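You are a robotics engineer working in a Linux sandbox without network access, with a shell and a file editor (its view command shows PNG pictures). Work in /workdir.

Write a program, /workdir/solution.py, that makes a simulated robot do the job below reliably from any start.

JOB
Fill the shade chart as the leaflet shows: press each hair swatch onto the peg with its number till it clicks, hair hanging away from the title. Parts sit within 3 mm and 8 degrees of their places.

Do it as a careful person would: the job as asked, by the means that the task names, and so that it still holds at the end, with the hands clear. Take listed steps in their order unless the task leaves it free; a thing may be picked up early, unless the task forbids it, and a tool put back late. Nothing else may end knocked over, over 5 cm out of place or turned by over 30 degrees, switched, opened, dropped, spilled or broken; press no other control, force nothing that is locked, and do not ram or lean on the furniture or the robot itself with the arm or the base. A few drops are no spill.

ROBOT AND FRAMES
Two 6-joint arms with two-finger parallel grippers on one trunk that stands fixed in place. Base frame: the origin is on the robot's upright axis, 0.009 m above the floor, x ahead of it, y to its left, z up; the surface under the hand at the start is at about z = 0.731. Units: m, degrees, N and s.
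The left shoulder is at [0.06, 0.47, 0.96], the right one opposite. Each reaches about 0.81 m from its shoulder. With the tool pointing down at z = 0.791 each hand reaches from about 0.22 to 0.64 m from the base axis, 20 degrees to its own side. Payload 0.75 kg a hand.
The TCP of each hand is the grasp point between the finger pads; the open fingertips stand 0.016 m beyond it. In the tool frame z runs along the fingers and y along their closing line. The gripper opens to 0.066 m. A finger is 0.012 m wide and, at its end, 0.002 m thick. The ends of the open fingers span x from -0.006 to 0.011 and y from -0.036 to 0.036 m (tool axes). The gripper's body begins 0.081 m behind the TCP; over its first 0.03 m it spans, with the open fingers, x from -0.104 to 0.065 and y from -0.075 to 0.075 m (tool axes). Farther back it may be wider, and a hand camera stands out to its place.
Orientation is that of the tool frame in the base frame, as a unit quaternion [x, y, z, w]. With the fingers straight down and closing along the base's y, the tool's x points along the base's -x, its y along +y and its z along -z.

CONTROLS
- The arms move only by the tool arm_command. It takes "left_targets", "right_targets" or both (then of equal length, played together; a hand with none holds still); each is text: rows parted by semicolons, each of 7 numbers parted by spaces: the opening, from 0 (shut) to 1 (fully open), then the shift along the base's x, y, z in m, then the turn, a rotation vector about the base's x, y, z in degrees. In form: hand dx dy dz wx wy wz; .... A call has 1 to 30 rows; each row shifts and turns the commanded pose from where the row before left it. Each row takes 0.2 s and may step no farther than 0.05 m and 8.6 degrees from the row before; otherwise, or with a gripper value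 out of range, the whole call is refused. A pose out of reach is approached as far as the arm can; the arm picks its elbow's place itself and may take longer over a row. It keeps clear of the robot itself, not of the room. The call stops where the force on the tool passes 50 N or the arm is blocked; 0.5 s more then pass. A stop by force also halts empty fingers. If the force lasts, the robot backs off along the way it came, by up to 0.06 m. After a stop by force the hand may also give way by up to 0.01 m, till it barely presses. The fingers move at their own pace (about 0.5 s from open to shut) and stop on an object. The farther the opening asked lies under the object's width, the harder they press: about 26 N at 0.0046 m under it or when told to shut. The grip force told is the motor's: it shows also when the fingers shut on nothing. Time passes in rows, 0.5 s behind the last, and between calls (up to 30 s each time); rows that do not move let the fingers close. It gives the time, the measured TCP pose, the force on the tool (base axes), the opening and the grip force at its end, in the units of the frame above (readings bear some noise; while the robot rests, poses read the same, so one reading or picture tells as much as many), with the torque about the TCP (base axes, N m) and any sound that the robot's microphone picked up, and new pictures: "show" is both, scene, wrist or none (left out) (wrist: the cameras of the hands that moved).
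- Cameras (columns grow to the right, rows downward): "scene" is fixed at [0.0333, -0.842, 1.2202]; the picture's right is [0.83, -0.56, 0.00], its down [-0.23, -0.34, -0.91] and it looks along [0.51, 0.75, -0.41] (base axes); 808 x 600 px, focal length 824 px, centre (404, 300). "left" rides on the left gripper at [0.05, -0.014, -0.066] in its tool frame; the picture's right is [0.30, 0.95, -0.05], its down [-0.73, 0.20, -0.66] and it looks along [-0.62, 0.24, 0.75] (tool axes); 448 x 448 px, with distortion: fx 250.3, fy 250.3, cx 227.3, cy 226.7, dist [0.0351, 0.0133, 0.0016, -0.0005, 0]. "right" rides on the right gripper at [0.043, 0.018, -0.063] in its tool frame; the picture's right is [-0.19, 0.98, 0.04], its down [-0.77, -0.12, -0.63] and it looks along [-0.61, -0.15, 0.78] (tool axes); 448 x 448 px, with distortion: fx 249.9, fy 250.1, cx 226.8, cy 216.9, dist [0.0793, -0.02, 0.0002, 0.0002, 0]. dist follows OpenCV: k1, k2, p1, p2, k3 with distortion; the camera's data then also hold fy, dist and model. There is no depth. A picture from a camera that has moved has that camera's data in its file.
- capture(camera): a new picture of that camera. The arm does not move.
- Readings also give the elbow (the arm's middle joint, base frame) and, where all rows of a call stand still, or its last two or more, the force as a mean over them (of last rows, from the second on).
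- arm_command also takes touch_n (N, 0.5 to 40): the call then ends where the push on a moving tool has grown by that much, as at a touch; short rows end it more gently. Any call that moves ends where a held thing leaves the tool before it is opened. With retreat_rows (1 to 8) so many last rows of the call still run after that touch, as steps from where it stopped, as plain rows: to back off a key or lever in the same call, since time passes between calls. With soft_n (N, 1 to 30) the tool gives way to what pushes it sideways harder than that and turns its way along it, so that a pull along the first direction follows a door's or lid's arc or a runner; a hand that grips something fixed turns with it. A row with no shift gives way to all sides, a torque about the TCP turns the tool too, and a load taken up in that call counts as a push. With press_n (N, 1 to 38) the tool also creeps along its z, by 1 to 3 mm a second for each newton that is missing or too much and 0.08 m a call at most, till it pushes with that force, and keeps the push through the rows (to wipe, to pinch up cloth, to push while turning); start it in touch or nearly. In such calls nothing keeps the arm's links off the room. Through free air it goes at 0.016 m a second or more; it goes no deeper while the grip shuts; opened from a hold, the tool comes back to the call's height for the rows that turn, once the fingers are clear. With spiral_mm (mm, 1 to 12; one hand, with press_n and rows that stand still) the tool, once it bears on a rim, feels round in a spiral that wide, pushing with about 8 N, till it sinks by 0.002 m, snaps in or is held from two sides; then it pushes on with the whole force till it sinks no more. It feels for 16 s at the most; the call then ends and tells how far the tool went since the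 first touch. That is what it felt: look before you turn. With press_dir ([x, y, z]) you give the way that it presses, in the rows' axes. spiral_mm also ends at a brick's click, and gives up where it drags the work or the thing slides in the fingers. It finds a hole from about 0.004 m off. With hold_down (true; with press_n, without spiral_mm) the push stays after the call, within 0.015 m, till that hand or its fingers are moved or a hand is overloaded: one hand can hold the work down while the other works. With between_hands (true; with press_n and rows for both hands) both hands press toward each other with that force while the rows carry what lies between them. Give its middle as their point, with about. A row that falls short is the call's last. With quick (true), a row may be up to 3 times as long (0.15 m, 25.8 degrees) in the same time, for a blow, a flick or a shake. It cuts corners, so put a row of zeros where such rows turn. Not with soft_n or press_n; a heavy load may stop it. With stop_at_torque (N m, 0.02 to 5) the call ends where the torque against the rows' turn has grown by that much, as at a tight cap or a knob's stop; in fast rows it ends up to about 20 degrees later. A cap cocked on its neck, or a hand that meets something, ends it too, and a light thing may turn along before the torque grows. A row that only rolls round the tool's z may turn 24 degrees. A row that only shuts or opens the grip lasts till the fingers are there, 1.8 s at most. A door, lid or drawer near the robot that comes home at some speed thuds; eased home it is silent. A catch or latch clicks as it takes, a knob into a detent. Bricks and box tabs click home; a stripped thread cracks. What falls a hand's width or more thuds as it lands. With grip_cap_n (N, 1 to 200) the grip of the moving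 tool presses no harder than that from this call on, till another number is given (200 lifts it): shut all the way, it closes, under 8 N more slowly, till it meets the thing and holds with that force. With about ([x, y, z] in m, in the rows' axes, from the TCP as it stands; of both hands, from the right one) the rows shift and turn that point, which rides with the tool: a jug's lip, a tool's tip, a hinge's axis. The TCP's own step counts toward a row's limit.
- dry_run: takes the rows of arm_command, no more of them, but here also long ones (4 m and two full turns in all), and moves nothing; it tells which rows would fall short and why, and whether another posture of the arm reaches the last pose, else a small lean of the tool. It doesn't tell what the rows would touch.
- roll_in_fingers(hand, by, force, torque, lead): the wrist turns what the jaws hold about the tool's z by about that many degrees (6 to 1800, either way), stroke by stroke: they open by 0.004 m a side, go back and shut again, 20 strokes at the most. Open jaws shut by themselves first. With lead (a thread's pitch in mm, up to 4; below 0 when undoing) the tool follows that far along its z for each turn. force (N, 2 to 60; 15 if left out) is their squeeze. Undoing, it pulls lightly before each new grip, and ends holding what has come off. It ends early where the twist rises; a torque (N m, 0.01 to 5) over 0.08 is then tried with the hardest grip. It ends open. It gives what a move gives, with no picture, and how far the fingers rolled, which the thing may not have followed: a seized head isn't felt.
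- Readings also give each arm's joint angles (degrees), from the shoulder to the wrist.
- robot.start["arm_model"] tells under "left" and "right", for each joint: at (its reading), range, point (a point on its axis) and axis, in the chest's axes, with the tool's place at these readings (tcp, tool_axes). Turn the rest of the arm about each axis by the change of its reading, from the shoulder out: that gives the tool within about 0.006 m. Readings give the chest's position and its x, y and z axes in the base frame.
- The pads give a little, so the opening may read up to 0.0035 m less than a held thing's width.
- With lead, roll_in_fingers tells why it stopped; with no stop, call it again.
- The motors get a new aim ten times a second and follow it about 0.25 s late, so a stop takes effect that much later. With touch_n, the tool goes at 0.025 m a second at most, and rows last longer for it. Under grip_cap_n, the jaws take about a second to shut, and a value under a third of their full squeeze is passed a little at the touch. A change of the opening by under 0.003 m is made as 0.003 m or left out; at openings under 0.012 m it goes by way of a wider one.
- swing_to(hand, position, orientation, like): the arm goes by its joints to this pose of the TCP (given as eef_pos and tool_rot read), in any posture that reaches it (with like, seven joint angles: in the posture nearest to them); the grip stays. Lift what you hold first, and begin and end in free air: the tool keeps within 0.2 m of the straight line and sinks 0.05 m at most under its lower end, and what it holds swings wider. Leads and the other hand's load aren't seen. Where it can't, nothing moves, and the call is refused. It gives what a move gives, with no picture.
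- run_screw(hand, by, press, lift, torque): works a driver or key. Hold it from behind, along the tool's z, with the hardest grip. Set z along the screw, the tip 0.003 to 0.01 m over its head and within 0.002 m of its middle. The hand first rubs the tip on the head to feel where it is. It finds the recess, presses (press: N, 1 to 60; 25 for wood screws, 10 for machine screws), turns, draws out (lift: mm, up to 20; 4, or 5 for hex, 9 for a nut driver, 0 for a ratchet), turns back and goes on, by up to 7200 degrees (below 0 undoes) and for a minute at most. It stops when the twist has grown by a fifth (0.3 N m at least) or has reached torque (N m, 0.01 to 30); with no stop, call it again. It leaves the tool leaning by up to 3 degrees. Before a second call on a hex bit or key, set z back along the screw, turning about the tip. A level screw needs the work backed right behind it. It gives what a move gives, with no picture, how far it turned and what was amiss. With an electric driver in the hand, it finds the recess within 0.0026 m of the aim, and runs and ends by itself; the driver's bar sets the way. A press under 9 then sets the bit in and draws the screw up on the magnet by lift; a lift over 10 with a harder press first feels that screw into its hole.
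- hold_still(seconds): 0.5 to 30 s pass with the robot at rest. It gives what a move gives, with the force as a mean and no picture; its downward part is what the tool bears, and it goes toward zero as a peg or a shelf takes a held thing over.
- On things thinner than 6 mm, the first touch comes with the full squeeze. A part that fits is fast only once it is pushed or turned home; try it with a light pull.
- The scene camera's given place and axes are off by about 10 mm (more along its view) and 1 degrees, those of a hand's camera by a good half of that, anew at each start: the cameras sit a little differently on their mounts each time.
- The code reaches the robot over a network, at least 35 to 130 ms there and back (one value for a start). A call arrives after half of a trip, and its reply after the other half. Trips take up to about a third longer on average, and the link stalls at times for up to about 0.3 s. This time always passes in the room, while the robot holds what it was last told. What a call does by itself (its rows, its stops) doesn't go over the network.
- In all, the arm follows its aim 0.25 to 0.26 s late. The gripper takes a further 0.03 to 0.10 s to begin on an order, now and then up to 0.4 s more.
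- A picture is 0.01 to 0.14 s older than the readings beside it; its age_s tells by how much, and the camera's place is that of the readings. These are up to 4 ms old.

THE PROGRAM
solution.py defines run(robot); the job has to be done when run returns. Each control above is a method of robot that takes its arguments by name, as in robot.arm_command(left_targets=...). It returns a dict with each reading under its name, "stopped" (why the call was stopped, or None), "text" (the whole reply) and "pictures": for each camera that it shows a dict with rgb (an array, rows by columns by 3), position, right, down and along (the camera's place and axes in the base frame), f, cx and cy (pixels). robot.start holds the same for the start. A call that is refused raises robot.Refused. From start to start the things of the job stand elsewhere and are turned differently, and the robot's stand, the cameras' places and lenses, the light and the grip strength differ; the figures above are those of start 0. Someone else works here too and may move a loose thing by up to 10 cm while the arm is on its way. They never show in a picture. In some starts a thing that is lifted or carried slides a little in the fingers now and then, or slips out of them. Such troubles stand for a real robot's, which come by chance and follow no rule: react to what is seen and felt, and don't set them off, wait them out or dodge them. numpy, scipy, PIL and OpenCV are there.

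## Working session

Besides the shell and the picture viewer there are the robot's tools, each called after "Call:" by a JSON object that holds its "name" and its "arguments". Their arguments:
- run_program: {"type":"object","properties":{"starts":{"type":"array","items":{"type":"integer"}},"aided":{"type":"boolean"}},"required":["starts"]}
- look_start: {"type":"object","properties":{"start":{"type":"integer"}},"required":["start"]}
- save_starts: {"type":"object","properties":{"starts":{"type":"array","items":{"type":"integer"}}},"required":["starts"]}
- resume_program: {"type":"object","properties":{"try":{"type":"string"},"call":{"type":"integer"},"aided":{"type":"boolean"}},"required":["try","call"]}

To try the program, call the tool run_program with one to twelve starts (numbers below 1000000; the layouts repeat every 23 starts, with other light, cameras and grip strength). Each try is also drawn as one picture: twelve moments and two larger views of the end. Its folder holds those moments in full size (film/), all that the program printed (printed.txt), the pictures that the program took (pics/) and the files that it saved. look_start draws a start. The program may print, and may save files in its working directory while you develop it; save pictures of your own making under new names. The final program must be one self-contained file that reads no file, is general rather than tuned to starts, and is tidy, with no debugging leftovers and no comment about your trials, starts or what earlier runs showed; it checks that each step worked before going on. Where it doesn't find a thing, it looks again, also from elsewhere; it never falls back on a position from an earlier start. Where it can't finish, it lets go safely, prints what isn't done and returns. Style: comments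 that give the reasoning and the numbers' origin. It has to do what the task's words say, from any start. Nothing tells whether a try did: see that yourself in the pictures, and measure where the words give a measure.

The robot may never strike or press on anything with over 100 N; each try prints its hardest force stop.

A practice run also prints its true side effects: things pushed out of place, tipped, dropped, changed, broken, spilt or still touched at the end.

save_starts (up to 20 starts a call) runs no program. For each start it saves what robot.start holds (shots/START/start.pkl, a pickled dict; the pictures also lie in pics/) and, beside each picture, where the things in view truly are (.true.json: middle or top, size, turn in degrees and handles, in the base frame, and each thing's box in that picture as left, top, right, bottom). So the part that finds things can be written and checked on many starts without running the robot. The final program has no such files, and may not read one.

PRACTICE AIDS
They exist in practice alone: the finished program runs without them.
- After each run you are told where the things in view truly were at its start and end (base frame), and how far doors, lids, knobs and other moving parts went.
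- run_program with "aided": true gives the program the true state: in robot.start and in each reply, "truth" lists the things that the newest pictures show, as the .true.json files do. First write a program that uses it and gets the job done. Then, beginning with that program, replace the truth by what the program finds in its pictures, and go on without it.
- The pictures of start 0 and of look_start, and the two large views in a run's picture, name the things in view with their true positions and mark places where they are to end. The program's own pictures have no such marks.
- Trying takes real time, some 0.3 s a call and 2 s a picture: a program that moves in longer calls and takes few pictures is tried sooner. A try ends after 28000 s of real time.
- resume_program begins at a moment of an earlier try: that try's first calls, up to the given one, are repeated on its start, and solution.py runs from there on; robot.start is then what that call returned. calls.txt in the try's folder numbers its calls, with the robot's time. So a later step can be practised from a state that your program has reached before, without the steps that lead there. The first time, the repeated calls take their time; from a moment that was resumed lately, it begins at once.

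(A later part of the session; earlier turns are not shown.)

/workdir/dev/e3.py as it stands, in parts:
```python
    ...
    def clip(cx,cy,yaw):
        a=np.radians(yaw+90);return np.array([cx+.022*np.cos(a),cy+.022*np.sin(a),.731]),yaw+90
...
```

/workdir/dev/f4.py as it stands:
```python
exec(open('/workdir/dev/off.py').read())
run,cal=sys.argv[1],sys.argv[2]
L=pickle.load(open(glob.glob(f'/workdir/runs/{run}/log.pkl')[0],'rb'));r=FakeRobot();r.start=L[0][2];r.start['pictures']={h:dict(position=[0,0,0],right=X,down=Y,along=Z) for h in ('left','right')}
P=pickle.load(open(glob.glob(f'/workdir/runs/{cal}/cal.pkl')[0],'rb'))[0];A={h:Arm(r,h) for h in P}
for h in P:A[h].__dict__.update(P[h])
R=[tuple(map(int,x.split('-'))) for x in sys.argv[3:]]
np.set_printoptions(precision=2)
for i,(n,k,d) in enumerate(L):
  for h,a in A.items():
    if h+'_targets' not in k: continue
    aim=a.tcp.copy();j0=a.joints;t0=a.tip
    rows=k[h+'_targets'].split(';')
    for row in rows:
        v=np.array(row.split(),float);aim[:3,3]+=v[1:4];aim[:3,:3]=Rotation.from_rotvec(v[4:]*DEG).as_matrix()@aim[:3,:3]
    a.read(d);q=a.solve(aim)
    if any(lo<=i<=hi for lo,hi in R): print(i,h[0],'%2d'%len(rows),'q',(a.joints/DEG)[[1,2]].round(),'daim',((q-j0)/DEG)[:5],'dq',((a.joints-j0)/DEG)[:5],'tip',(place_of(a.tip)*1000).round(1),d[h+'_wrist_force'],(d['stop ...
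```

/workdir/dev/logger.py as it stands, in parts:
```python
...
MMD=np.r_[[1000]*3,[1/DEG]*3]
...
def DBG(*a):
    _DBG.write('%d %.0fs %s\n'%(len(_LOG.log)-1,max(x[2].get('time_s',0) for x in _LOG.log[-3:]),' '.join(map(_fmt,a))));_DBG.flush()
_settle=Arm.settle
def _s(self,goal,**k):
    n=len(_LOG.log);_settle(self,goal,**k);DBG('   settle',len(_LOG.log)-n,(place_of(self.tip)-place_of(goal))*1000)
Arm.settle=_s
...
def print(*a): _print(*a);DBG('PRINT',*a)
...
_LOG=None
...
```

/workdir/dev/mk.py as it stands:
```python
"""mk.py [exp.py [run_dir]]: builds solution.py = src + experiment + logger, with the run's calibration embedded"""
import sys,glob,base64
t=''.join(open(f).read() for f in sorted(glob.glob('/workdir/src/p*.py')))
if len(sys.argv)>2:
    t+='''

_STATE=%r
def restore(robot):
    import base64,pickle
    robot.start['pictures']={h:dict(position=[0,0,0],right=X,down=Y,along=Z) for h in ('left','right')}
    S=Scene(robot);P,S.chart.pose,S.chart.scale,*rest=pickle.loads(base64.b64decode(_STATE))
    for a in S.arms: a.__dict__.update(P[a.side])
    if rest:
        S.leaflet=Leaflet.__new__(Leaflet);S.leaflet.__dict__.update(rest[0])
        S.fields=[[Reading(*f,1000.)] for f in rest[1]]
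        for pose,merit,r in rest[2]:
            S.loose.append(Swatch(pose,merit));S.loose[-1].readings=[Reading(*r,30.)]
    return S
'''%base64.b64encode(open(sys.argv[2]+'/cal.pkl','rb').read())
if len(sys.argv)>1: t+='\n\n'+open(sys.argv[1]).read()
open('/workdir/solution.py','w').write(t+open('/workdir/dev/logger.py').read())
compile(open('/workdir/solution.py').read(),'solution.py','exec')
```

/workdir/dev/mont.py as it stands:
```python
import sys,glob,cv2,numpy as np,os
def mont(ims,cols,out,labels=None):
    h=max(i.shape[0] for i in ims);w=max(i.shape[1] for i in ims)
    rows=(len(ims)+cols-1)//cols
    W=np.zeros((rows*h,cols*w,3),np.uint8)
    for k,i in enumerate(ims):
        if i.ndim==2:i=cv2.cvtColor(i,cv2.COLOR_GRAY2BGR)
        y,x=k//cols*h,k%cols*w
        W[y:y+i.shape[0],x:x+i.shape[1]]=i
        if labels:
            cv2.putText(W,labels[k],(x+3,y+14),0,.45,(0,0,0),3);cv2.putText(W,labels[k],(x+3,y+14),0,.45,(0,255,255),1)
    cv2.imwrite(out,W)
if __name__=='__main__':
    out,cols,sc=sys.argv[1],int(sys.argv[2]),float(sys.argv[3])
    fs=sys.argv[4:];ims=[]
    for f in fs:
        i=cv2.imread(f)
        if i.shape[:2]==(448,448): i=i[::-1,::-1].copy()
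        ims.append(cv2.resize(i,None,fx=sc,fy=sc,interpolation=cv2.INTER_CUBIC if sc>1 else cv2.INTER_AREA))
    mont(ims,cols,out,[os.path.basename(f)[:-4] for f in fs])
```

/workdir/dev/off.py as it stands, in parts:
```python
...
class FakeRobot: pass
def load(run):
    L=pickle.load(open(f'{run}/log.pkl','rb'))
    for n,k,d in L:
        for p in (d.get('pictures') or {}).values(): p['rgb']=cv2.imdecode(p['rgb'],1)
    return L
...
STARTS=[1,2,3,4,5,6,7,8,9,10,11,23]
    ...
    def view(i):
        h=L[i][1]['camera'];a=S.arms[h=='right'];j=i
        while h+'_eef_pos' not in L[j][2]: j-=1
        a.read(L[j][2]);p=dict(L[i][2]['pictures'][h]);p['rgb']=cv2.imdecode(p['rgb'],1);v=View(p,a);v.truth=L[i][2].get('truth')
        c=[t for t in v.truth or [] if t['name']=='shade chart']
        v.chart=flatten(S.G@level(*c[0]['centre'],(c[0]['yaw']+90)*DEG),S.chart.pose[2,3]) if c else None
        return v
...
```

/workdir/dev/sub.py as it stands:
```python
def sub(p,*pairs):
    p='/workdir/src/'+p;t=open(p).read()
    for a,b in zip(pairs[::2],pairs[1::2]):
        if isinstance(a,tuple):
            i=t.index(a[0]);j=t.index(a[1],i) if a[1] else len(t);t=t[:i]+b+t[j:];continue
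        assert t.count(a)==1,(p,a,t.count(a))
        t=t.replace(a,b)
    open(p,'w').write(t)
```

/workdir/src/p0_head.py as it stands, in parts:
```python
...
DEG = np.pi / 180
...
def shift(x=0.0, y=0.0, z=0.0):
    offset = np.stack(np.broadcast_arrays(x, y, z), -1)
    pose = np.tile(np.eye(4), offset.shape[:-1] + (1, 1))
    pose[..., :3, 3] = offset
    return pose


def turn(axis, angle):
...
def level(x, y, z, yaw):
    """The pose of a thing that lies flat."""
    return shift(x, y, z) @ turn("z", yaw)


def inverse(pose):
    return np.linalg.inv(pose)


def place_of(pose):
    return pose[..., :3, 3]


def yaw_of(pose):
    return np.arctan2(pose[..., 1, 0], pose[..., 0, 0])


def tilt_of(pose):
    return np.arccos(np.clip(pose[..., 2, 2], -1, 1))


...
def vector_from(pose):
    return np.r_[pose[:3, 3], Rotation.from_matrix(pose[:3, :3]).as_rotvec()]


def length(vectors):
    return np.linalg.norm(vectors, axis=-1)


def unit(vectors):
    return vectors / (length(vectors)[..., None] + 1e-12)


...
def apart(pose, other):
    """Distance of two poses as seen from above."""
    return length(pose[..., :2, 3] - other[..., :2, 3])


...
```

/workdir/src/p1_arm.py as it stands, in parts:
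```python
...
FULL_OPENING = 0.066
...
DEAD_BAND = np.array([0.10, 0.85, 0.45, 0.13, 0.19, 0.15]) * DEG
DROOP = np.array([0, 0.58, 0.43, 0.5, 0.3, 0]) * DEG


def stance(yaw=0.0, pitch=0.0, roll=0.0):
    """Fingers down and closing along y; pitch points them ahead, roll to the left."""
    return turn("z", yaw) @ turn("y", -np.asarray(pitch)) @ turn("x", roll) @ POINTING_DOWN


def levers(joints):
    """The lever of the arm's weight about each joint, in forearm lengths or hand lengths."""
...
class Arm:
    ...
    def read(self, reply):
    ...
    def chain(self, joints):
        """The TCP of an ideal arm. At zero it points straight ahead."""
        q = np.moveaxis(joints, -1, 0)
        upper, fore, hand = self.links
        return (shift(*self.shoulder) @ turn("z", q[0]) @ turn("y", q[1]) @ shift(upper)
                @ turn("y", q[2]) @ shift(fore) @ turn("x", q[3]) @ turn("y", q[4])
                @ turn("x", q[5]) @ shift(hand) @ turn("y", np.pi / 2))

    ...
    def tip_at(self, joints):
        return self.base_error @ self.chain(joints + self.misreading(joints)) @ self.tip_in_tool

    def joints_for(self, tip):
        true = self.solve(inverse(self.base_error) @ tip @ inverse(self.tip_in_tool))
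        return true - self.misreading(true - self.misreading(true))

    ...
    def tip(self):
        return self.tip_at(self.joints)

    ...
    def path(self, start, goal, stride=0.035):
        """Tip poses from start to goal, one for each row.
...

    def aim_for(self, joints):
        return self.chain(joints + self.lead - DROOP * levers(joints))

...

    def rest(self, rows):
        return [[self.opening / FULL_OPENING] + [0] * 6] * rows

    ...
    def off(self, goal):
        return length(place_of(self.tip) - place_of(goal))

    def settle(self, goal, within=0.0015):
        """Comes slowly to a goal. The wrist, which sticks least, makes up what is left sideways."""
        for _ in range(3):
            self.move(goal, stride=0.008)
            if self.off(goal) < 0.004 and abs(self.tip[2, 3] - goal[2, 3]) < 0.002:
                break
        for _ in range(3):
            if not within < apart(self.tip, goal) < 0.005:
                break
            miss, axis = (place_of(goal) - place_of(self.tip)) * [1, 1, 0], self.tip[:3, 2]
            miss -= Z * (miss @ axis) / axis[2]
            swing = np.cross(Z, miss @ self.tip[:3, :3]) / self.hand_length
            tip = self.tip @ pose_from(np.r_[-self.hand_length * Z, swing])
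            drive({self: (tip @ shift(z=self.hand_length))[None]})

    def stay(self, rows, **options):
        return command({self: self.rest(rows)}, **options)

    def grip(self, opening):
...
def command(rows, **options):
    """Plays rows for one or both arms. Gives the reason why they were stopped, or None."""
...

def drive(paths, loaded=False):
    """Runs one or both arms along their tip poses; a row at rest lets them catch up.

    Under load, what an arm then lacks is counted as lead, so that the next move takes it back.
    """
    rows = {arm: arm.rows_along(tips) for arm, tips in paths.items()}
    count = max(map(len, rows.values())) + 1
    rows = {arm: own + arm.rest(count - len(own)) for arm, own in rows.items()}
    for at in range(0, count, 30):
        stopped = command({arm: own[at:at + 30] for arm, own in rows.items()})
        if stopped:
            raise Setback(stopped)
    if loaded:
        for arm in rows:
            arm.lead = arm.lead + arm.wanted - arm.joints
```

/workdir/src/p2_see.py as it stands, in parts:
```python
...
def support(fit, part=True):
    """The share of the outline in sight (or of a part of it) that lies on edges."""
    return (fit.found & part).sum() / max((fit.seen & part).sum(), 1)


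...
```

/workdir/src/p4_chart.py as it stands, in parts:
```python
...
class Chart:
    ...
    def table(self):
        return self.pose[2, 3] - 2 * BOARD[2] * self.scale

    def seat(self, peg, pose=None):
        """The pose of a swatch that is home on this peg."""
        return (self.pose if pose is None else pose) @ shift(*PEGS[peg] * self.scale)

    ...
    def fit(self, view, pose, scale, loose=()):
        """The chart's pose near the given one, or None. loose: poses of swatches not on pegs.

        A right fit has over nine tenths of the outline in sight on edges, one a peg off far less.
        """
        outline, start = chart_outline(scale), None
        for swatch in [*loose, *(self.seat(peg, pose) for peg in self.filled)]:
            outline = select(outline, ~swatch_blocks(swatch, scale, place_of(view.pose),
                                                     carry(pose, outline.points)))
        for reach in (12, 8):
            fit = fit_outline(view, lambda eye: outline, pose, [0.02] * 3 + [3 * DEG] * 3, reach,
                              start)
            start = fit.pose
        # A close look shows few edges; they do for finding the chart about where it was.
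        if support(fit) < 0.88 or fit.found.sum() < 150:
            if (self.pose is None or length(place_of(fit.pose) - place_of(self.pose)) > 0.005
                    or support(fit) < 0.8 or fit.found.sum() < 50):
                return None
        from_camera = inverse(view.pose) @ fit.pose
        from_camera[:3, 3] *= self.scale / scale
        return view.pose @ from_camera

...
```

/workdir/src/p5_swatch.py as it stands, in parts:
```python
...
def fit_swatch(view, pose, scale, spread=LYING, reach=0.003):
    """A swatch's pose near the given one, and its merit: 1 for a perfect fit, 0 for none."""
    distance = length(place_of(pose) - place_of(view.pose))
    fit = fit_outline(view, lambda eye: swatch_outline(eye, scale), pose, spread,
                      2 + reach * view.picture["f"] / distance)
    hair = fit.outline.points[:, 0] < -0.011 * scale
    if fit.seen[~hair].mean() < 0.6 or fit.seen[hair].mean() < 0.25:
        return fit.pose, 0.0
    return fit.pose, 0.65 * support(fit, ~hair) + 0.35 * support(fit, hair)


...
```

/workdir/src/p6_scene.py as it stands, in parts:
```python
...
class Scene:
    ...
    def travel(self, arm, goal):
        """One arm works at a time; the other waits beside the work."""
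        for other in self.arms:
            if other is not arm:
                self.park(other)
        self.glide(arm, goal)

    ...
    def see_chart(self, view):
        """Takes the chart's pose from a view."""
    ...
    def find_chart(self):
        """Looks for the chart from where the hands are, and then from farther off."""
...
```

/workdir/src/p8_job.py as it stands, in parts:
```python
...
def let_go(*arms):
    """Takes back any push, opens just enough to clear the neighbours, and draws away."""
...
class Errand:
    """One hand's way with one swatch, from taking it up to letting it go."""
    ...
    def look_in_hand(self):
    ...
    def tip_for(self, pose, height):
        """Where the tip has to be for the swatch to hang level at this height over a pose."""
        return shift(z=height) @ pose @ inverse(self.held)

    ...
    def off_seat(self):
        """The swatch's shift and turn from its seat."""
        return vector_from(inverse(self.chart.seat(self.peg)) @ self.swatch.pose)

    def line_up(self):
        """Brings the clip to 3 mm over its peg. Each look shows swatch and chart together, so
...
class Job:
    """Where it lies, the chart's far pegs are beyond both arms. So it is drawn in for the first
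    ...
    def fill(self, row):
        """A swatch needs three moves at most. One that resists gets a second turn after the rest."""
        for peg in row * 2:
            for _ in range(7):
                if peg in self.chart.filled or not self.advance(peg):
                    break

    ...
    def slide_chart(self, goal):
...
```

View /workdir/v/m.png

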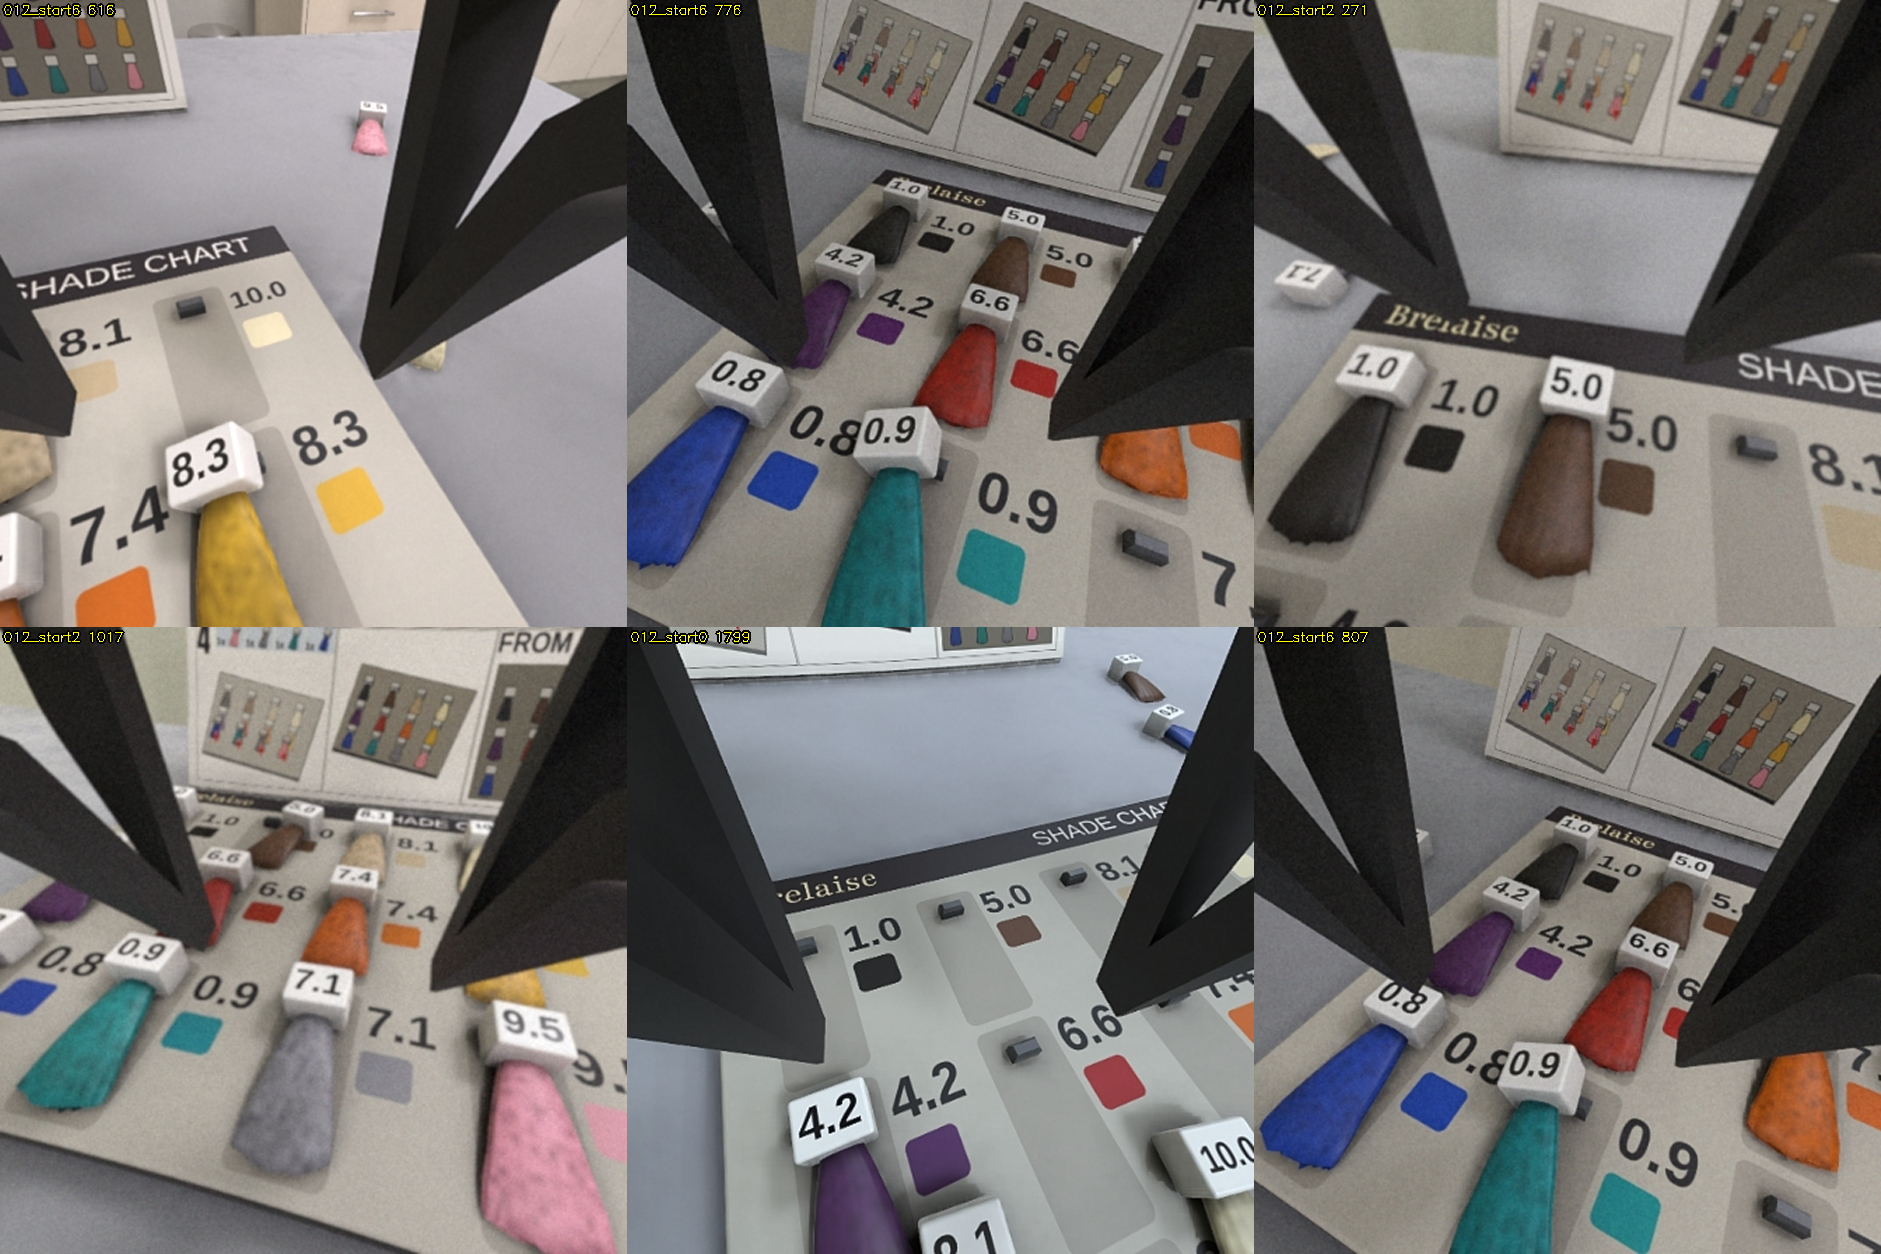

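```bash
cd /workdir && cp -r src src_bak2 && python3 - <<'E'
exec(open('dev/sub.py').read())
sub('p1_arm.py',
'''DROOP = np.array([0, 0.58, 0.43, 0.5, 0.3, 0]) * DEG
''','''DROOP = np.array([0, 0.58, 0.43, 0.5, 0.3, 0]) * DEG
# N m for each radian that a joint lags its aim, from the force read while pressing on the table.
STIFFNESS = np.array([200, 265, 300, 60, 150, 60])
''',
('    def aim_for(self, joints):','    def rest(self, rows):'),
'''    def aim_for(self, joints, push=0.0):
        """The pose to command for the arm to stand at these angles, pushing straight down.

        The joints are unequally soft: an aim that was merely lower would push outward as hard as
        down, and drag the chart along. So each joint gets the lead for its share of the push.
        """
        rise = (self.tip_at(joints + 1e-6 * np.eye(6)) - self.tip_at(joints))[:, 2, 3] / 1e-6
        return self.chain(joints + self.lead - DROOP * levers(joints) - push * rise / STIFFNESS)

    def rows_along(self, tips, pushes=()):
        """Command rows that go along tip poses, and then push with one force after the other.

        Each joint is led by its dead band, once it has gone 0.15 degrees one way.
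        """
        self.wanted, aim, rows = self.joints, self.aim_for(self.joints), []
        way = self.joints_for(tips)
        for joints, push in [(one, 0) for one in way] + [(way[-1], one) for one in pushes]:
            swing = 2 * DEAD_BAND * (joints - self.wanted) / (0.15 * DEG)
            self.lead = np.clip(self.lead + swing, -DEAD_BAND, DEAD_BAND)
            self.wanted, last, aim = joints, aim, self.aim_for(joints, push)
            step = np.r_[place_of(aim) - place_of(last), vector_from(aim @ inverse(last))[3:] / DEG]
            parts = int(max(length(step[:3]) / 0.049, length(step[3:]) / 8.5)) + 1
            rows += [[self.opening / FULL_OPENING, *step / parts]] * parts
        return rows

''',
('    def settle(self, goal','        for _ in range(3):\n            if not within'),
'''    def settle(self, goal, within=0.0015):
        """Comes slowly to a goal. The wrist, which sticks least, makes up what is left sideways.

        Each approach has the same short run-up, in which both shoulder and elbow turn. Their
        friction is then the same each time, and a second approach takes out the first one's error.
        """
        inward = unit((self.shoulder - place_of(goal)) * [1, 1, 0])
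        run_up = shift(*0.003 * inward + 0.010 * Z) @ goal
        for _ in range(3):
            drive({self: np.vstack([self.path(self.tip, run_up, 0.008),
                                    self.path(run_up, goal, 0.006)])})
            DBG('     approach', (place_of(self.tip) - place_of(goal)) * 1000)
            if self.off(goal) < 0.004 and abs(self.tip[2, 3] - goal[2, 3]) < 0.002:
                break
''',
'''    def stay(self, rows, **options):
        return command({self: self.rest(rows)}, **options)
''','''    def bear_down(self, goal, force):
        """Sinks slowly to a goal, builds up a push by 4 N a row, holds it, and eases off."""
        pushes = np.r_[np.arange(4, force, 4), [force] * 3, np.linspace(force, 0, 4)]
        drive({self: self.path(self.tip, goal, 0.003)}, pushes, loaded=True)

    def stay(self, rows, **options):
        return command({self: self.rest(rows)}, **options)
''',
'def drive(paths, loaded=False):','def drive(paths, pushes=(), loaded=False):',
'arm.rows_along(tips) for','arm.rows_along(tips, pushes) for')
sub('p4_chart.py',
('        # A close look shows few edges','        from_camera = inverse(view.pose) @ fit.pose'),
'''        # A close look shows few edges. They do within 0.025 m, a third of the pegs' spacing, of
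        # where the chart was last seen.
        if support(fit) < 0.88 or fit.found.sum() < 150:
            if (self.pose is None or apart(fit.pose, self.pose) > 0.025
                    or tilt_of(fit.pose) > 3 * DEG or support(fit) < 0.8 or fit.found.sum() < 28):
                return None
''')
sub('p5_swatch.py',
'''    if fit.seen[~hair].mean() < 0.6 or fit.seen[hair].mean() < 0.25:''','''    if fit.seen[~hair].sum() <= 0.6 * (~hair).sum() or fit.seen[hair].sum() <= hair.sum() / 4:''')
E
cat > dev/x3.py <<'E'
def test(self):
    arm,chart=self.arm,self.chart
    for dx,dy in ((0,0),(1.5,0),(-1.5,0),(3,0),(-3,0),(0,1.5),(0,-1.5),(0,3),(0,-3),(2,2),(-2,-2),(4.5,0),(0,4.5)):
        self.line_up()
        arm.settle(self.tip_for(chart.seat(self.peg)@shift(dx/1000,dy/1000),.010),.001)
        self.scene.see_chart(self.look_in_hand());a=self.off_seat()*MMD
        arm.bear_down(self.tip_for(chart.seat(self.peg)@shift(dx/1000,dy/1000),.002),5)
        b=vector_from(inverse(chart.seat(self.peg))@arm.tip@self.held)*MMD
        self.scene.see_chart(self.look_in_hand())
        DBG('TEST',dx,dy,a[:3],b[:3],self.off_seat()*MMD,_LOG.log[-2][2][arm.side+'_wrist_force'])
        if arm.clicked: break
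    if not arm.clicked: self.line_up()
    for f in (6,9,12,15,18,21,24,28,32,36):
        if arm.clicked: break
        arm.bear_down(self.tip_for(chart.seat(self.peg),.002) if f==6 else arm.tip,f)
        DBG('PUSH',f,vector_from(inverse(chart.seat(self.peg))@arm.tip@self.held)*MMD,_LOG.log[-1][2][arm.side+'_wrist_force'])
    self.swatch.clicked=arm.clicked;arm.clicked=False
    let_go(arm)
Errand.press_home=test
def run(robot):
    scene=restore(robot);job=Job(scene);chart=scene.chart
    arm=scene.arms[1]
    for x,y,pitch in ((.66,-.3,20),(.62,-.25,15),(.67,-.36,20),(.7,-.35,30),(.5,-.3,0),(.45,-.05,10)):
        goal=shift(x,y,.80)@stance(0,pitch*DEG)
        scene.travel(arm,goal@shift(z=-.05));DBG('POSE',x,y,arm.joints_for(goal)[2]/DEG)
        for k in range(3): arm.settle(goal,.004)
    job.slide_chart(job.near);let_go(*scene.arms);scene.find_chart();job.planner.berths=[job.home]
    job.fill([7,6])
    print(sorted(chart.filled))
E
python3 dev/mk.py dev/x3.py runs/012_start4; grep PLAN runs/012_start4/dbg.txt
```

```text
81 167s PLAN 0 R(0,-5) <572 -225 732 155d> <313 6 746 -2d>
97 200s PLAN 0 L(0,0) <313 5 746 -2d> None
117 232s PLAN 1 R(0,-5) <578 -311 732 158d> <312 6 746 -2d>
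134 266s PLAN 1 L(0,5) <311 5 746 -2d> None
154 299s PLAN 2 L(180,-25) <408 229 732 -176d> None
171 331s PLAN 3 R(0,0) <344 -209 732 -17d> None
192 366s PLAN 4 R(0,0) <422 -322 732 29d> <317 2 746 -2d>
207 389s PLAN 4 L(0,0) <318 3 746 -2d> None
230 427s PLAN 5 R(180,-10) <491 -259 732 -157d> None
250 462s PLAN 6 L(180,-10) <380 290 732 163d> None
283 545s PLAN 6 R(0,0) <388 -34 748 -3d> None
302 578s PLAN 7 L(0,0) <538 324 732 17d> <316 2 746 -2d>
316 605s PLAN 7 R(0,0) <318 2 746 -1d> None
366 718s PLAN 8 L(0,25) <661 286 732 42d> None
387 749s PLAN 9 L(0,40,r-14) <713 192 732 8d> <550 320 732 -60d>
401 772s PLAN 9 L(0,5) <549 319 732 -60d> None
421 801s PLAN 10 L(0,20) <580 231 732 -18d> None
443 836s PLAN 11 R(0,0) <390 -243 732 159d> None
```

```bash
cd /workdir && sed -i 's/job.fill(\[7,6\])/job.advance(3);job.advance(5)/' dev/x3.py && python3 dev/mk.py dev/x3.py runs/012_start4
```

```text
(no output)
```

Call:
{"name": "resume_program", "arguments": {"try": "012_start4", "call": 54, "aided": true}}

```text
start 4: the program crashed; ended at 84 s after 1 calls; force stops 0; side effects: none; picture: runs/014_start4/film.png
truly, at the start (base frame, m): hair swatch middle [0.592, -0.237, 0.74], turned 65.0 degrees; hair swatch middle [0.6, -0.323, 0.74], turned 68.0 degrees; hair swatch middle [0.433, 0.226, 0.74], turned 94.0 degrees; hair swatch middle [0.324, -0.204, 0.74], turned -107.0 degrees; hair swatch middle [0.403, -0.335, 0.74], turned -61.0 degrees; hair swatch middle [0.512, -0.253, 0.74], turned 113.0 degrees; hair swatch middle [0.404, 0.279, 0.74], turned 73.0 degrees; hair swatch middle [0.519, 0.313, 0.74], turned -73.0 degrees; hair swatch middle [0.647, 0.266, 0.74], turned -47.0 degrees; hair swatch middle [0.694, 0.184, 0.74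], turned -81.0 degrees; hair swatch middle [0.561, 0.233, 0.74], turned -108.0 degrees; hair swatch middle [0.412, -0.253, 0.74], turned 69.0 degrees; shade chart middle [0.509, -0.01, 0.743], turned -92.0 degrees
truly, at the end (base frame, m): hair swatch middle [0.592, -0.237, 0.74], turned 65.0 degrees; hair swatch middle [0.6, -0.323, 0.74], turned 68.0 degrees; hair swatch middle [0.433, 0.226, 0.74], turned 94.0 degrees; hair swatch middle [0.324, -0.204, 0.74], turned -107.0 degrees; hair swatch middle [0.403, -0.335, 0.74], turned -61.0 degrees; hair swatch middle [0.512, -0.253, 0.74], turned 113.0 degrees; hair swatch middle [0.404, 0.279, 0.74], turned 73.0 degrees; hair swatch middle [0.519, 0.313, 0.74], turned -73.0 degrees; hair swatch middle [0.647, 0.266, 0.74], turned -47.0 degrees; hair swatch middle [0.694, 0.184, 0.74], turned -81.0 degrees; hair swatch middle [0.561, 0.233, 0.74], turned -108.0 degrees; hair swatch middle [0.412, -0.253, 0.74], turned 69.0 degrees; chart leaflet middle [0.783, -0.143, 0.866], turned -94.0 degrees; shade chart middle [0.509, -0.01, 0.743], turned -92.0 degrees
Traceback (most recent call last):
  File "solution.py", line 1742, in run
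    try: _run(r)
         ~~~~^^^
  File "solution.py", line 1684, in run
    for k in range(3): arm.settle(goal,.004)
                       ~~~~~~~~~~^^^^^^^^^^^
TypeError: _s() takes 2 positional arguments but 3 were given
```

```bash
cd /workdir; sed -n 1,55p runs/014_start4/dbg.txt | grep -v settle; grep -E "TEST|PUSH|heard|SETB|STOP|seated" runs/014_start4/dbg.txt
```

```text
1 84s POSE 0.66 -0.3 46.7
```

```bash
cd /workdir && sed -i 's/def _s(self,goal,\*\*k):/def _s(self,goal,*a,**k):/; s/_settle(self,goal,\*\*k)/_settle(self,goal,*a,**k)/' dev/logger.py && sed -i 's/goal=shift(x,y,.80)@stance(0,pitch\*DEG)/goal=shift(x+.02,y,.78)@stance(0,pitch*DEG)/' dev/x3.py && python3 dev/mk.py dev/x3.py runs/012_start4
```

```text
(no output)
```

Call:
{"name": "resume_program", "arguments": {"try": "012_start4", "call": 54, "aided": true}}

```text
start 4: the program ran to its end; ended at 253 s after 98 calls; force stops 0; side effects: none; picture: runs/015_start4/film.png
truly, at the start (base frame, m): hair swatch middle [0.592, -0.237, 0.74], turned 65.0 degrees; hair swatch middle [0.6, -0.323, 0.74], turned 68.0 degrees; hair swatch middle [0.433, 0.226, 0.74], turned 94.0 degrees; hair swatch middle [0.324, -0.204, 0.74], turned -107.0 degrees; hair swatch middle [0.403, -0.335, 0.74], turned -61.0 degrees; hair swatch middle [0.512, -0.253, 0.74], turned 113.0 degrees; hair swatch middle [0.404, 0.279, 0.74], turned 73.0 degrees; hair swatch middle [0.519, 0.313, 0.74], turned -73.0 degrees; hair swatch middle [0.647, 0.266, 0.74], turned -47.0 degrees; hair swatch middle [0.694, 0.184, 0.74], turned -81.0 degrees; hair swatch middle [0.561, 0.233, 0.74], turned -108.0 degrees; hair swatch middle [0.412, -0.253, 0.74], turned 69.0 degrees; shade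 chart middle [0.509, -0.01, 0.743], turned -92.0 degrees
truly, at the end (base frame, m): hair swatch middle [0.592, -0.237, 0.74], turned 65.0 degrees; hair swatch middle [0.6, -0.323, 0.74], turned 68.0 degrees; hair swatch middle [0.433, 0.226, 0.74], turned 94.0 degrees; hair swatch middle [0.428, -0.107, 0.755], turned -92.0 degrees; hair swatch middle [0.403, -0.335, 0.74], turned -61.0 degrees; hair swatch middle [0.361, 0.034, 0.755], turned -92.0 degrees; hair swatch middle [0.404, 0.279, 0.74], turned 73.0 degrees; hair swatch middle [0.519, 0.313, 0.74], turned -73.0 degrees; hair swatch middle [0.647, 0.266, 0.74], turned -47.0 degrees; hair swatch middle [0.694, 0.184, 0.74], turned -81.0 degrees; hair swatch middle [0.561, 0.233, 0.74], turned -108.0 degrees; hair swatch middle [0.412, -0.253, 0.74], turned 69.0 degrees; shade chart middle [0.375, -0.013, 0.743], turned -92.0 degrees
[3, 5]
```

```bash
cd /workdir; sed -n 1,55p runs/015_start4/dbg.txt | grep -v settle | cut -d' ' -f1,3- | paste - - -; grep -E "TEST|PUSH|heard|SETB|STOP|seated" runs/015_start4/dbg.txt
```

```text
1 POSE 0.66 -0.3 37.3	2      approach [1.  3.5 0.7]	3      approach [1.4 0.3 2. ]
4      approach [-1.7 -2.1 -1.2]	5      approach [1.6 1.1 1. ]	6 POSE 0.62 -0.25 39.4
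7      approach [ 1.5 -2.3  4.1]	8      approach [ 1.8 -1.6  1. ]	9      approach [-0.6  0.2  0.6]
10      approach [-1.7 -0.1 -0.9]	11 POSE 0.67 -0.36 40	12      approach [2.4 1.5 3.8]
13      approach [-0.6  1.3 -0.9]	14      approach [ 0.2 -0.7  0.2]	15      approach [-0.3 -0.2  1.3]
16 POSE 0.7 -0.35 41.5	17      approach [ 7.4  2.2 19.7]	18      approach [-1.3 -1.1 -3.6]
19      approach [ -4.4  -2.8 -10.1]	20      approach [ 0.  -1.  -1.6]	21      approach [-0.2  1.2 -0.4]
22 POSE 0.5 -0.3 71	23      approach [-0.2 -2.2  3.4]	24      approach [-0.1 -0.1 -0.7]
25      approach [-0.   0.9  0.2]	26      approach [ 1.   0.3 -0.4]	27 POSE 0.45 -0.05 43.7
28      approach [ 2.5 -1.3 -0.3]	29      approach [0.9 0.6 0.8]	30      approach [-0.1 -1.6  0.3]
33    chart [-0.2  0.2 -0.   0.2 -0.   0. ]	34      approach [2.6 1.  1. ]	35      approach [1.1 0.6 1.2]
36    grip 0 10.9	38    chart [ 1.  -0.2 -0.  -0.1 -0.1 -0.1]	
71 215s     ['heard: snap']
72 215s TEST 0 0 [0.3 0.7 9.6] [-0.4 -0.3  0.5] [ 0.3 -0.   0.3 -0.3 -0.3  0.2] [4.3, 3.1, 3.8]
77 221s    seated 0.996 [ 0.1  0.1  0.3  0.  -0.1  0.2]
92 247s     ['heard: snap']
93 247s TEST 0 0 [-0.   0.2 10.5] [-0.4 -1.4  1.2] [ 0.5 -0.   1.2  0.   0.6  0.1] [3.6, 6.5, 4.3]
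98 253s    seated 0.989 [ 0.3  0.   0.  -0.   0.3  0. ]
```

```bash
cd /workdir && python3 dev/f4.py 015_start4 012_start4 11-22; python3 - <<'E'
import pickle
L=pickle.load(open('/workdir/runs/015_start4/log.pkl','rb'))
for i in (16,17,18): print(L[i][1]['right_targets'].replace('; ','\n'));print(L[i][2]['time_s'],L[i][2]['right_eef_pos'],[l for l in L[i][2]['text'].split('\n') if not l.startswith(('left','chest'))])
E
```

```text
11 r  7 q [-30.  46.] daim [-11.54  -9.55   7.76   2.03  -4.96] dq [-11.48  -7.41   6.46   2.43  -4.4 ] tip [ 671.4 -361.   824.1] [19.2, 3.8, -3.7] 
12 r  8 q [-22.  40.] daim [-0.21 10.1  -8.64 -0.39 -1.31] dq [ 0.03  7.77 -6.81 -0.75 -2.13] tip [ 692.4 -358.5  783.8] [-15.0, -3.3, 3.3] 
13 r  5 q [-22.  40.] daim [-0.25  0.15  0.31  0.83  0.12] dq [-0.24  0.13  0.47  1.    0.02] tip [ 689.4 -358.7  779.1] [-15.6, -2.4, 3.0] 
14 r  5 q [-22.  40.] daim [-0.01 -0.03 -0.1  -0.63  0.08] dq [-0.05 -0.18  0.24 -0.53 -0.29] tip [ 690.2 -360.7  780.2] [-13.9, -2.2, 2.5] 
15 r  5 q [-22.  40.] daim [ 0.1   0.16 -0.35  0.33  0.38] dq [ 0.02  0.16 -0.66  0.2   0.93] tip [ 689.7 -360.2  781.3] [-15.1, -2.5, 1.5] 
16 r  5 q [-31.  52.] daim [  1.81 -10.8   13.4   -5.3  -13.01] dq [  1.74  -8.46  12.28  -5.24 -13.17] tip [ 694.4 -349.3  818.1] [17.6, 3.4, -3.7] 
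17 r  8 q [-23.  41.] daim [ -0.83  11.39 -12.56   0.92   1.54] dq [ -0.59   7.95 -10.97   0.66   0.43] tip [ 727.4 -347.8  799.7] [-13.6, -2.9, 10.4] 
18 r  5 q [-21.  41.] daim [-0.04  1.51  0.19  0.04  0.56] dq [-0.12  1.76  0.12  0.14  0.95] tip [ 718.7 -351.1  776.4] [-13.9, -3.3, 9.9] 
19 r  5 q [-21.  42.] daim [ 0.18 -0.42  0.33 -0.28 -0.52] dq [-0.06  0.13  0.91 -0.22 -0.51] tip [ 715.6 -352.8  769.9] [-14.9, -4.3, 4.6] 
20 r  6 q [-21.  41.] daim [ 0.22 -0.6  -0.49  0.29 -0.04] dq [ 0.06 -0.22 -0.98  0.09  0.33] tip [ 720.  -351.   778.4] [-15.8, -3.7, 3.8] 
21 r  5 q [-21.  42.] daim [ 0.07 -0.31  0.37 -0.01 -0.32] dq [ 0.11 -0.32  0.48  0.29 -0.51] tip [ 719.8 -348.8  779.6] [-15.0, -4.0, 2.9] 
22 r  9 q [-44.  69.] daim [  7.88 -23.7   28.6    9.25  24.18] dq [  8.21 -22.33  27.67   8.82  23.88] tip [ 518.3 -297.9  826. ] [12.7, 4.4, -3.8] 
1.00000 0.00241 0.00049 0.02890 0.25695 -1.29303 0.01842
1.00000 -0.00190 0.00551 0.01025 -0.19519 -4.62663 -0.08575
1.00000 0.00029 0.00504 0.01530 0.02786 -5.09411 -0.03710
1.00000 0.00000 0.00000 0.00000 0.00000 0.00000 -0.00000
1.00000 0.00000 0.00000 0.00000 0.00000 0.00000 0.00000
111.6 [0.6887, -0.3538, 0.8327] ['time_s: 111.6', 'right_eef_pos: [0.6887, -0.3538, 0.8327]', 'right_tool_rot: [0.046, 0.966, 0.011, 0.255]', 'right_wrist_force: [17.6, 3.4, -3.7]', 'right_mean force: [18.01, 3.58, -4.22]', 'right_moment: [0.02, 0.25, -0.07]', 'right_grip_width: 0.0659', 'right_finger_force: 0.1', 'right_joint angles: [12.4, 48.3, 0.0, 63.0, -9.6, 40.2, 23.6]', 'right_elbow: [0.317, -0.413, 1.1149]', "right joints allow a turn about the tool's z of: [150.0, -200.0]"]
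1.00000 0.00493 -0.00180 -0.01913 -0.19888 1.06129 -0.02827
1.00000 0.00442 -0.00056 -0.00556 0.02265 0.01038 -0.03646
1.00000 0.00458 -0.00026 -0.00543 0.00781 -0.06108 0.01400
1.00000 0.00457 -0.00026 -0.00543 0.00792 -0.06109 0.01426
1.00000 0.00457 -0.00026 -0.00542 0.00804 -0.06111 0.01455
1.00000 0.00265 0.00057 -0.00426 0.08708 -0.37606 0.01510
1.00000 0.00157 0.00020 -0.00493 -0.00607 -0.01098 -0.03418
1.00000 0.00000 0.00000 0.00000 0.00000 0.00000 0.00000
113.8 [0.721, -0.3525, 0.814] ['time_s: 113.8', 'right_eef_pos: [0.721, -0.3525, 0.814]', 'right_tool_rot: [0.047, 0.96, 0.017, 0.275]', 'right_wrist_force: [-13.6, -2.9, 10.4]', 'right_moment: [0.34, 0.08, 0.06]', 'right_grip_width: 0.0659', 'right_finger_force: 0.1', 'right_joint angles: [11.8, 56.2, 0.0, 52.0, -8.9, 40.7, 22.6]', 'right_elbow: [0.3359, -0.4121, 1.077]', "right joints allow a turn about the tool's z of: [150.0, -190.0]"]
1.00000 -0.00601 -0.00150 0.00806 -0.20511 0.70060 0.04518
1.00000 -0.00475 -0.00124 -0.00505 -0.27725 1.10784 0.02810
1.00000 0.00275 0.00059 -0.01794 -0.07507 0.40733 0.01516
1.00000 0.00157 0.00020 -0.00493 -0.00607 -0.01098 -0.03418
1.00000 0.00000 0.00000 0.00000 0.00000 0.00000 0.00000
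115.5 [0.7131, -0.3556, 0.791] ['time_s: 115.5', 'right_eef_pos: [0.7131, -0.3556, 0.791]', 'right_tool_rot: [0.045, 0.967, 0.01, 0.252]', 'right_wrist_force: [-13.9, -3.3, 9.9]', 'right_moment: [0.17, 0.09, 0.09]', 'right_grip_width: 0.0659', 'right_finger_force: 0.1', 'right_joint angles: [11.7, 58.0, 0.0, 52.2, -8.7, 41.6, 21.9]', 'right_elbow: [0.3399, -0.4119, 1.069]', "right joints allow a turn about the tool's z of: [150.0, -190.0]"]
```

```bash
cd /workdir && cat dev/pl1.py; python3 - <<'E'
exec(open('/workdir/dev/off.py').read())
for s in STARTS:
    L=pickle.load(open(f'/workdir/runs/006_start{s}/log.pkl','rb'));T=L[0][2]['truth']
    o=[]
    for t in T:
        if 'swatch' in t['name']:
            p=level(*t['centre'],(t['yaw']+90)*DEG)@shift(.024);d=min(length(p[:2,3]-[.06,y]) for y in (.47,-.47))
            if d>.68:o.append('(%.3f %.3f %d: %.3f)'%(*p[:2,3],yaw_of(p)/DEG,d))
    print(s,o,[(t['centre'][:2],t['yaw']) for t in T if 'swatch' not in t['name']])
E
```

```text
exec(open('/workdir/dev/off.py').read())
LAY=pickle.load(open('/workdir/dev/lay.pkl','rb'))
def gs(g):
    y,n,r=Rotation.from_matrix((g.tip@POINTING_DOWN)[:3,:3]).as_euler('ZYX')/DEG
    return '%s(%d,%d%s%s)'%(g.arm.side[0].upper(),abs(round(y)),round(-n),',r%d'%round(r) if abs(r)>1 else '',',hair%d'%(g.tip[0,3]*1000) if g.tip[0,3]<-.02 else '')
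for s in STARTS[int(sys.argv[1])::2]:
    st,T=LAY[s];r=FakeRobot();r.start=st;S=Scene(r);ch=S.chart
    c=[t for t in T if t['name']=='shade chart'][0];l=[t for t in T if t['name']=='chart leaflet'][0]
    ch.scale=sc=c['size'][0]/.32;tz=c['foot_top_z'][0];ch.pose=home=level(*c['centre'][:2],tz+.016*sc,(c['yaw']+90)*DEG)
    S.leaflet=lf=Leaflet.__new__(Leaflet);lf.pose=level(*l['centre'][:2],tz,(l['yaw']+90)*DEG)@shift(-l['size'][1]/2);lf.half_width=l['size'][0]/2
    SW=[Swatch(level(*t['centre'][:2],tz,(t['yaw']+90)*DEG)@shift(.024*sc),1) for t in T if t['name']=='hair swatch'];S.loose=list(SW)
    P=Planner(S);work=shift(.375-home[0,3])@home;P.berths=[work];out=[];n=0;t0=time.time()
    for k,w in enumerate(SW):
        if P.leeway(w.pose)<0:
            g,spot=P.next_move(w,ch.seat(k,work if k<8 else home),False);w.pose=spot;out.append('clear%d:%s'%(k,gs(g)));n+=1
    ch.pose=work;P.berths=[home]
    for k,w in enumerate(SW):
        if k==8: ch.pose=shift(-.015)@home;P.berths=[]
        o='%d:'%k
        for i in range(5):
            try: g,spot=P.next_move(w,ch.seat(k))
            except Setback: o+='FAIL';break
            o+=gs(g)+('!%.1f'%P.crowding(w,g) if P.crowding(w,g) else '');n+=1
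            if spot is None: break
            w.pose=spot;o+='^' if spot[2,3]>tz+.005 else '>'
        S.loose.remove(w);S.filled.add(k);out.append(o)
    print(s,n,'%.0fs'%(time.time()-t0),*out,flush=True)
1 [] [([0.537, 0.049], -89.0), ([0.806, 0.083], -89.0)]
2 [] [([0.524, 0.014], -91.0)]
3 [] [([0.529, -0.021], -99.0)]
4 ['(0.718 0.188 9: 0.716)'] [([0.509, -0.01], -92.0)]
5 [] [([0.537, 0.025], -87.0)]
6 ['(0.709 -0.221 -54: 0.695)'] [([0.545, 0.015], -87.0)]
7 [] [([0.518, 0.017], -95.0)]
8 [] [([0.541, -0.023], -96.0)]
9 [] [([0.527, 0.031], -89.0)]
10 [] [([0.52, 0.019], -91.0)]
11 ['(0.759 -0.234 -10: 0.737)', '(0.681 -0.148 -5: 0.699)'] [([0.539, 0.059], -84.0)]
23 ['(0.754 -0.329 -10: 0.708)'] [([0.532, -0.084], -90.0)]
```

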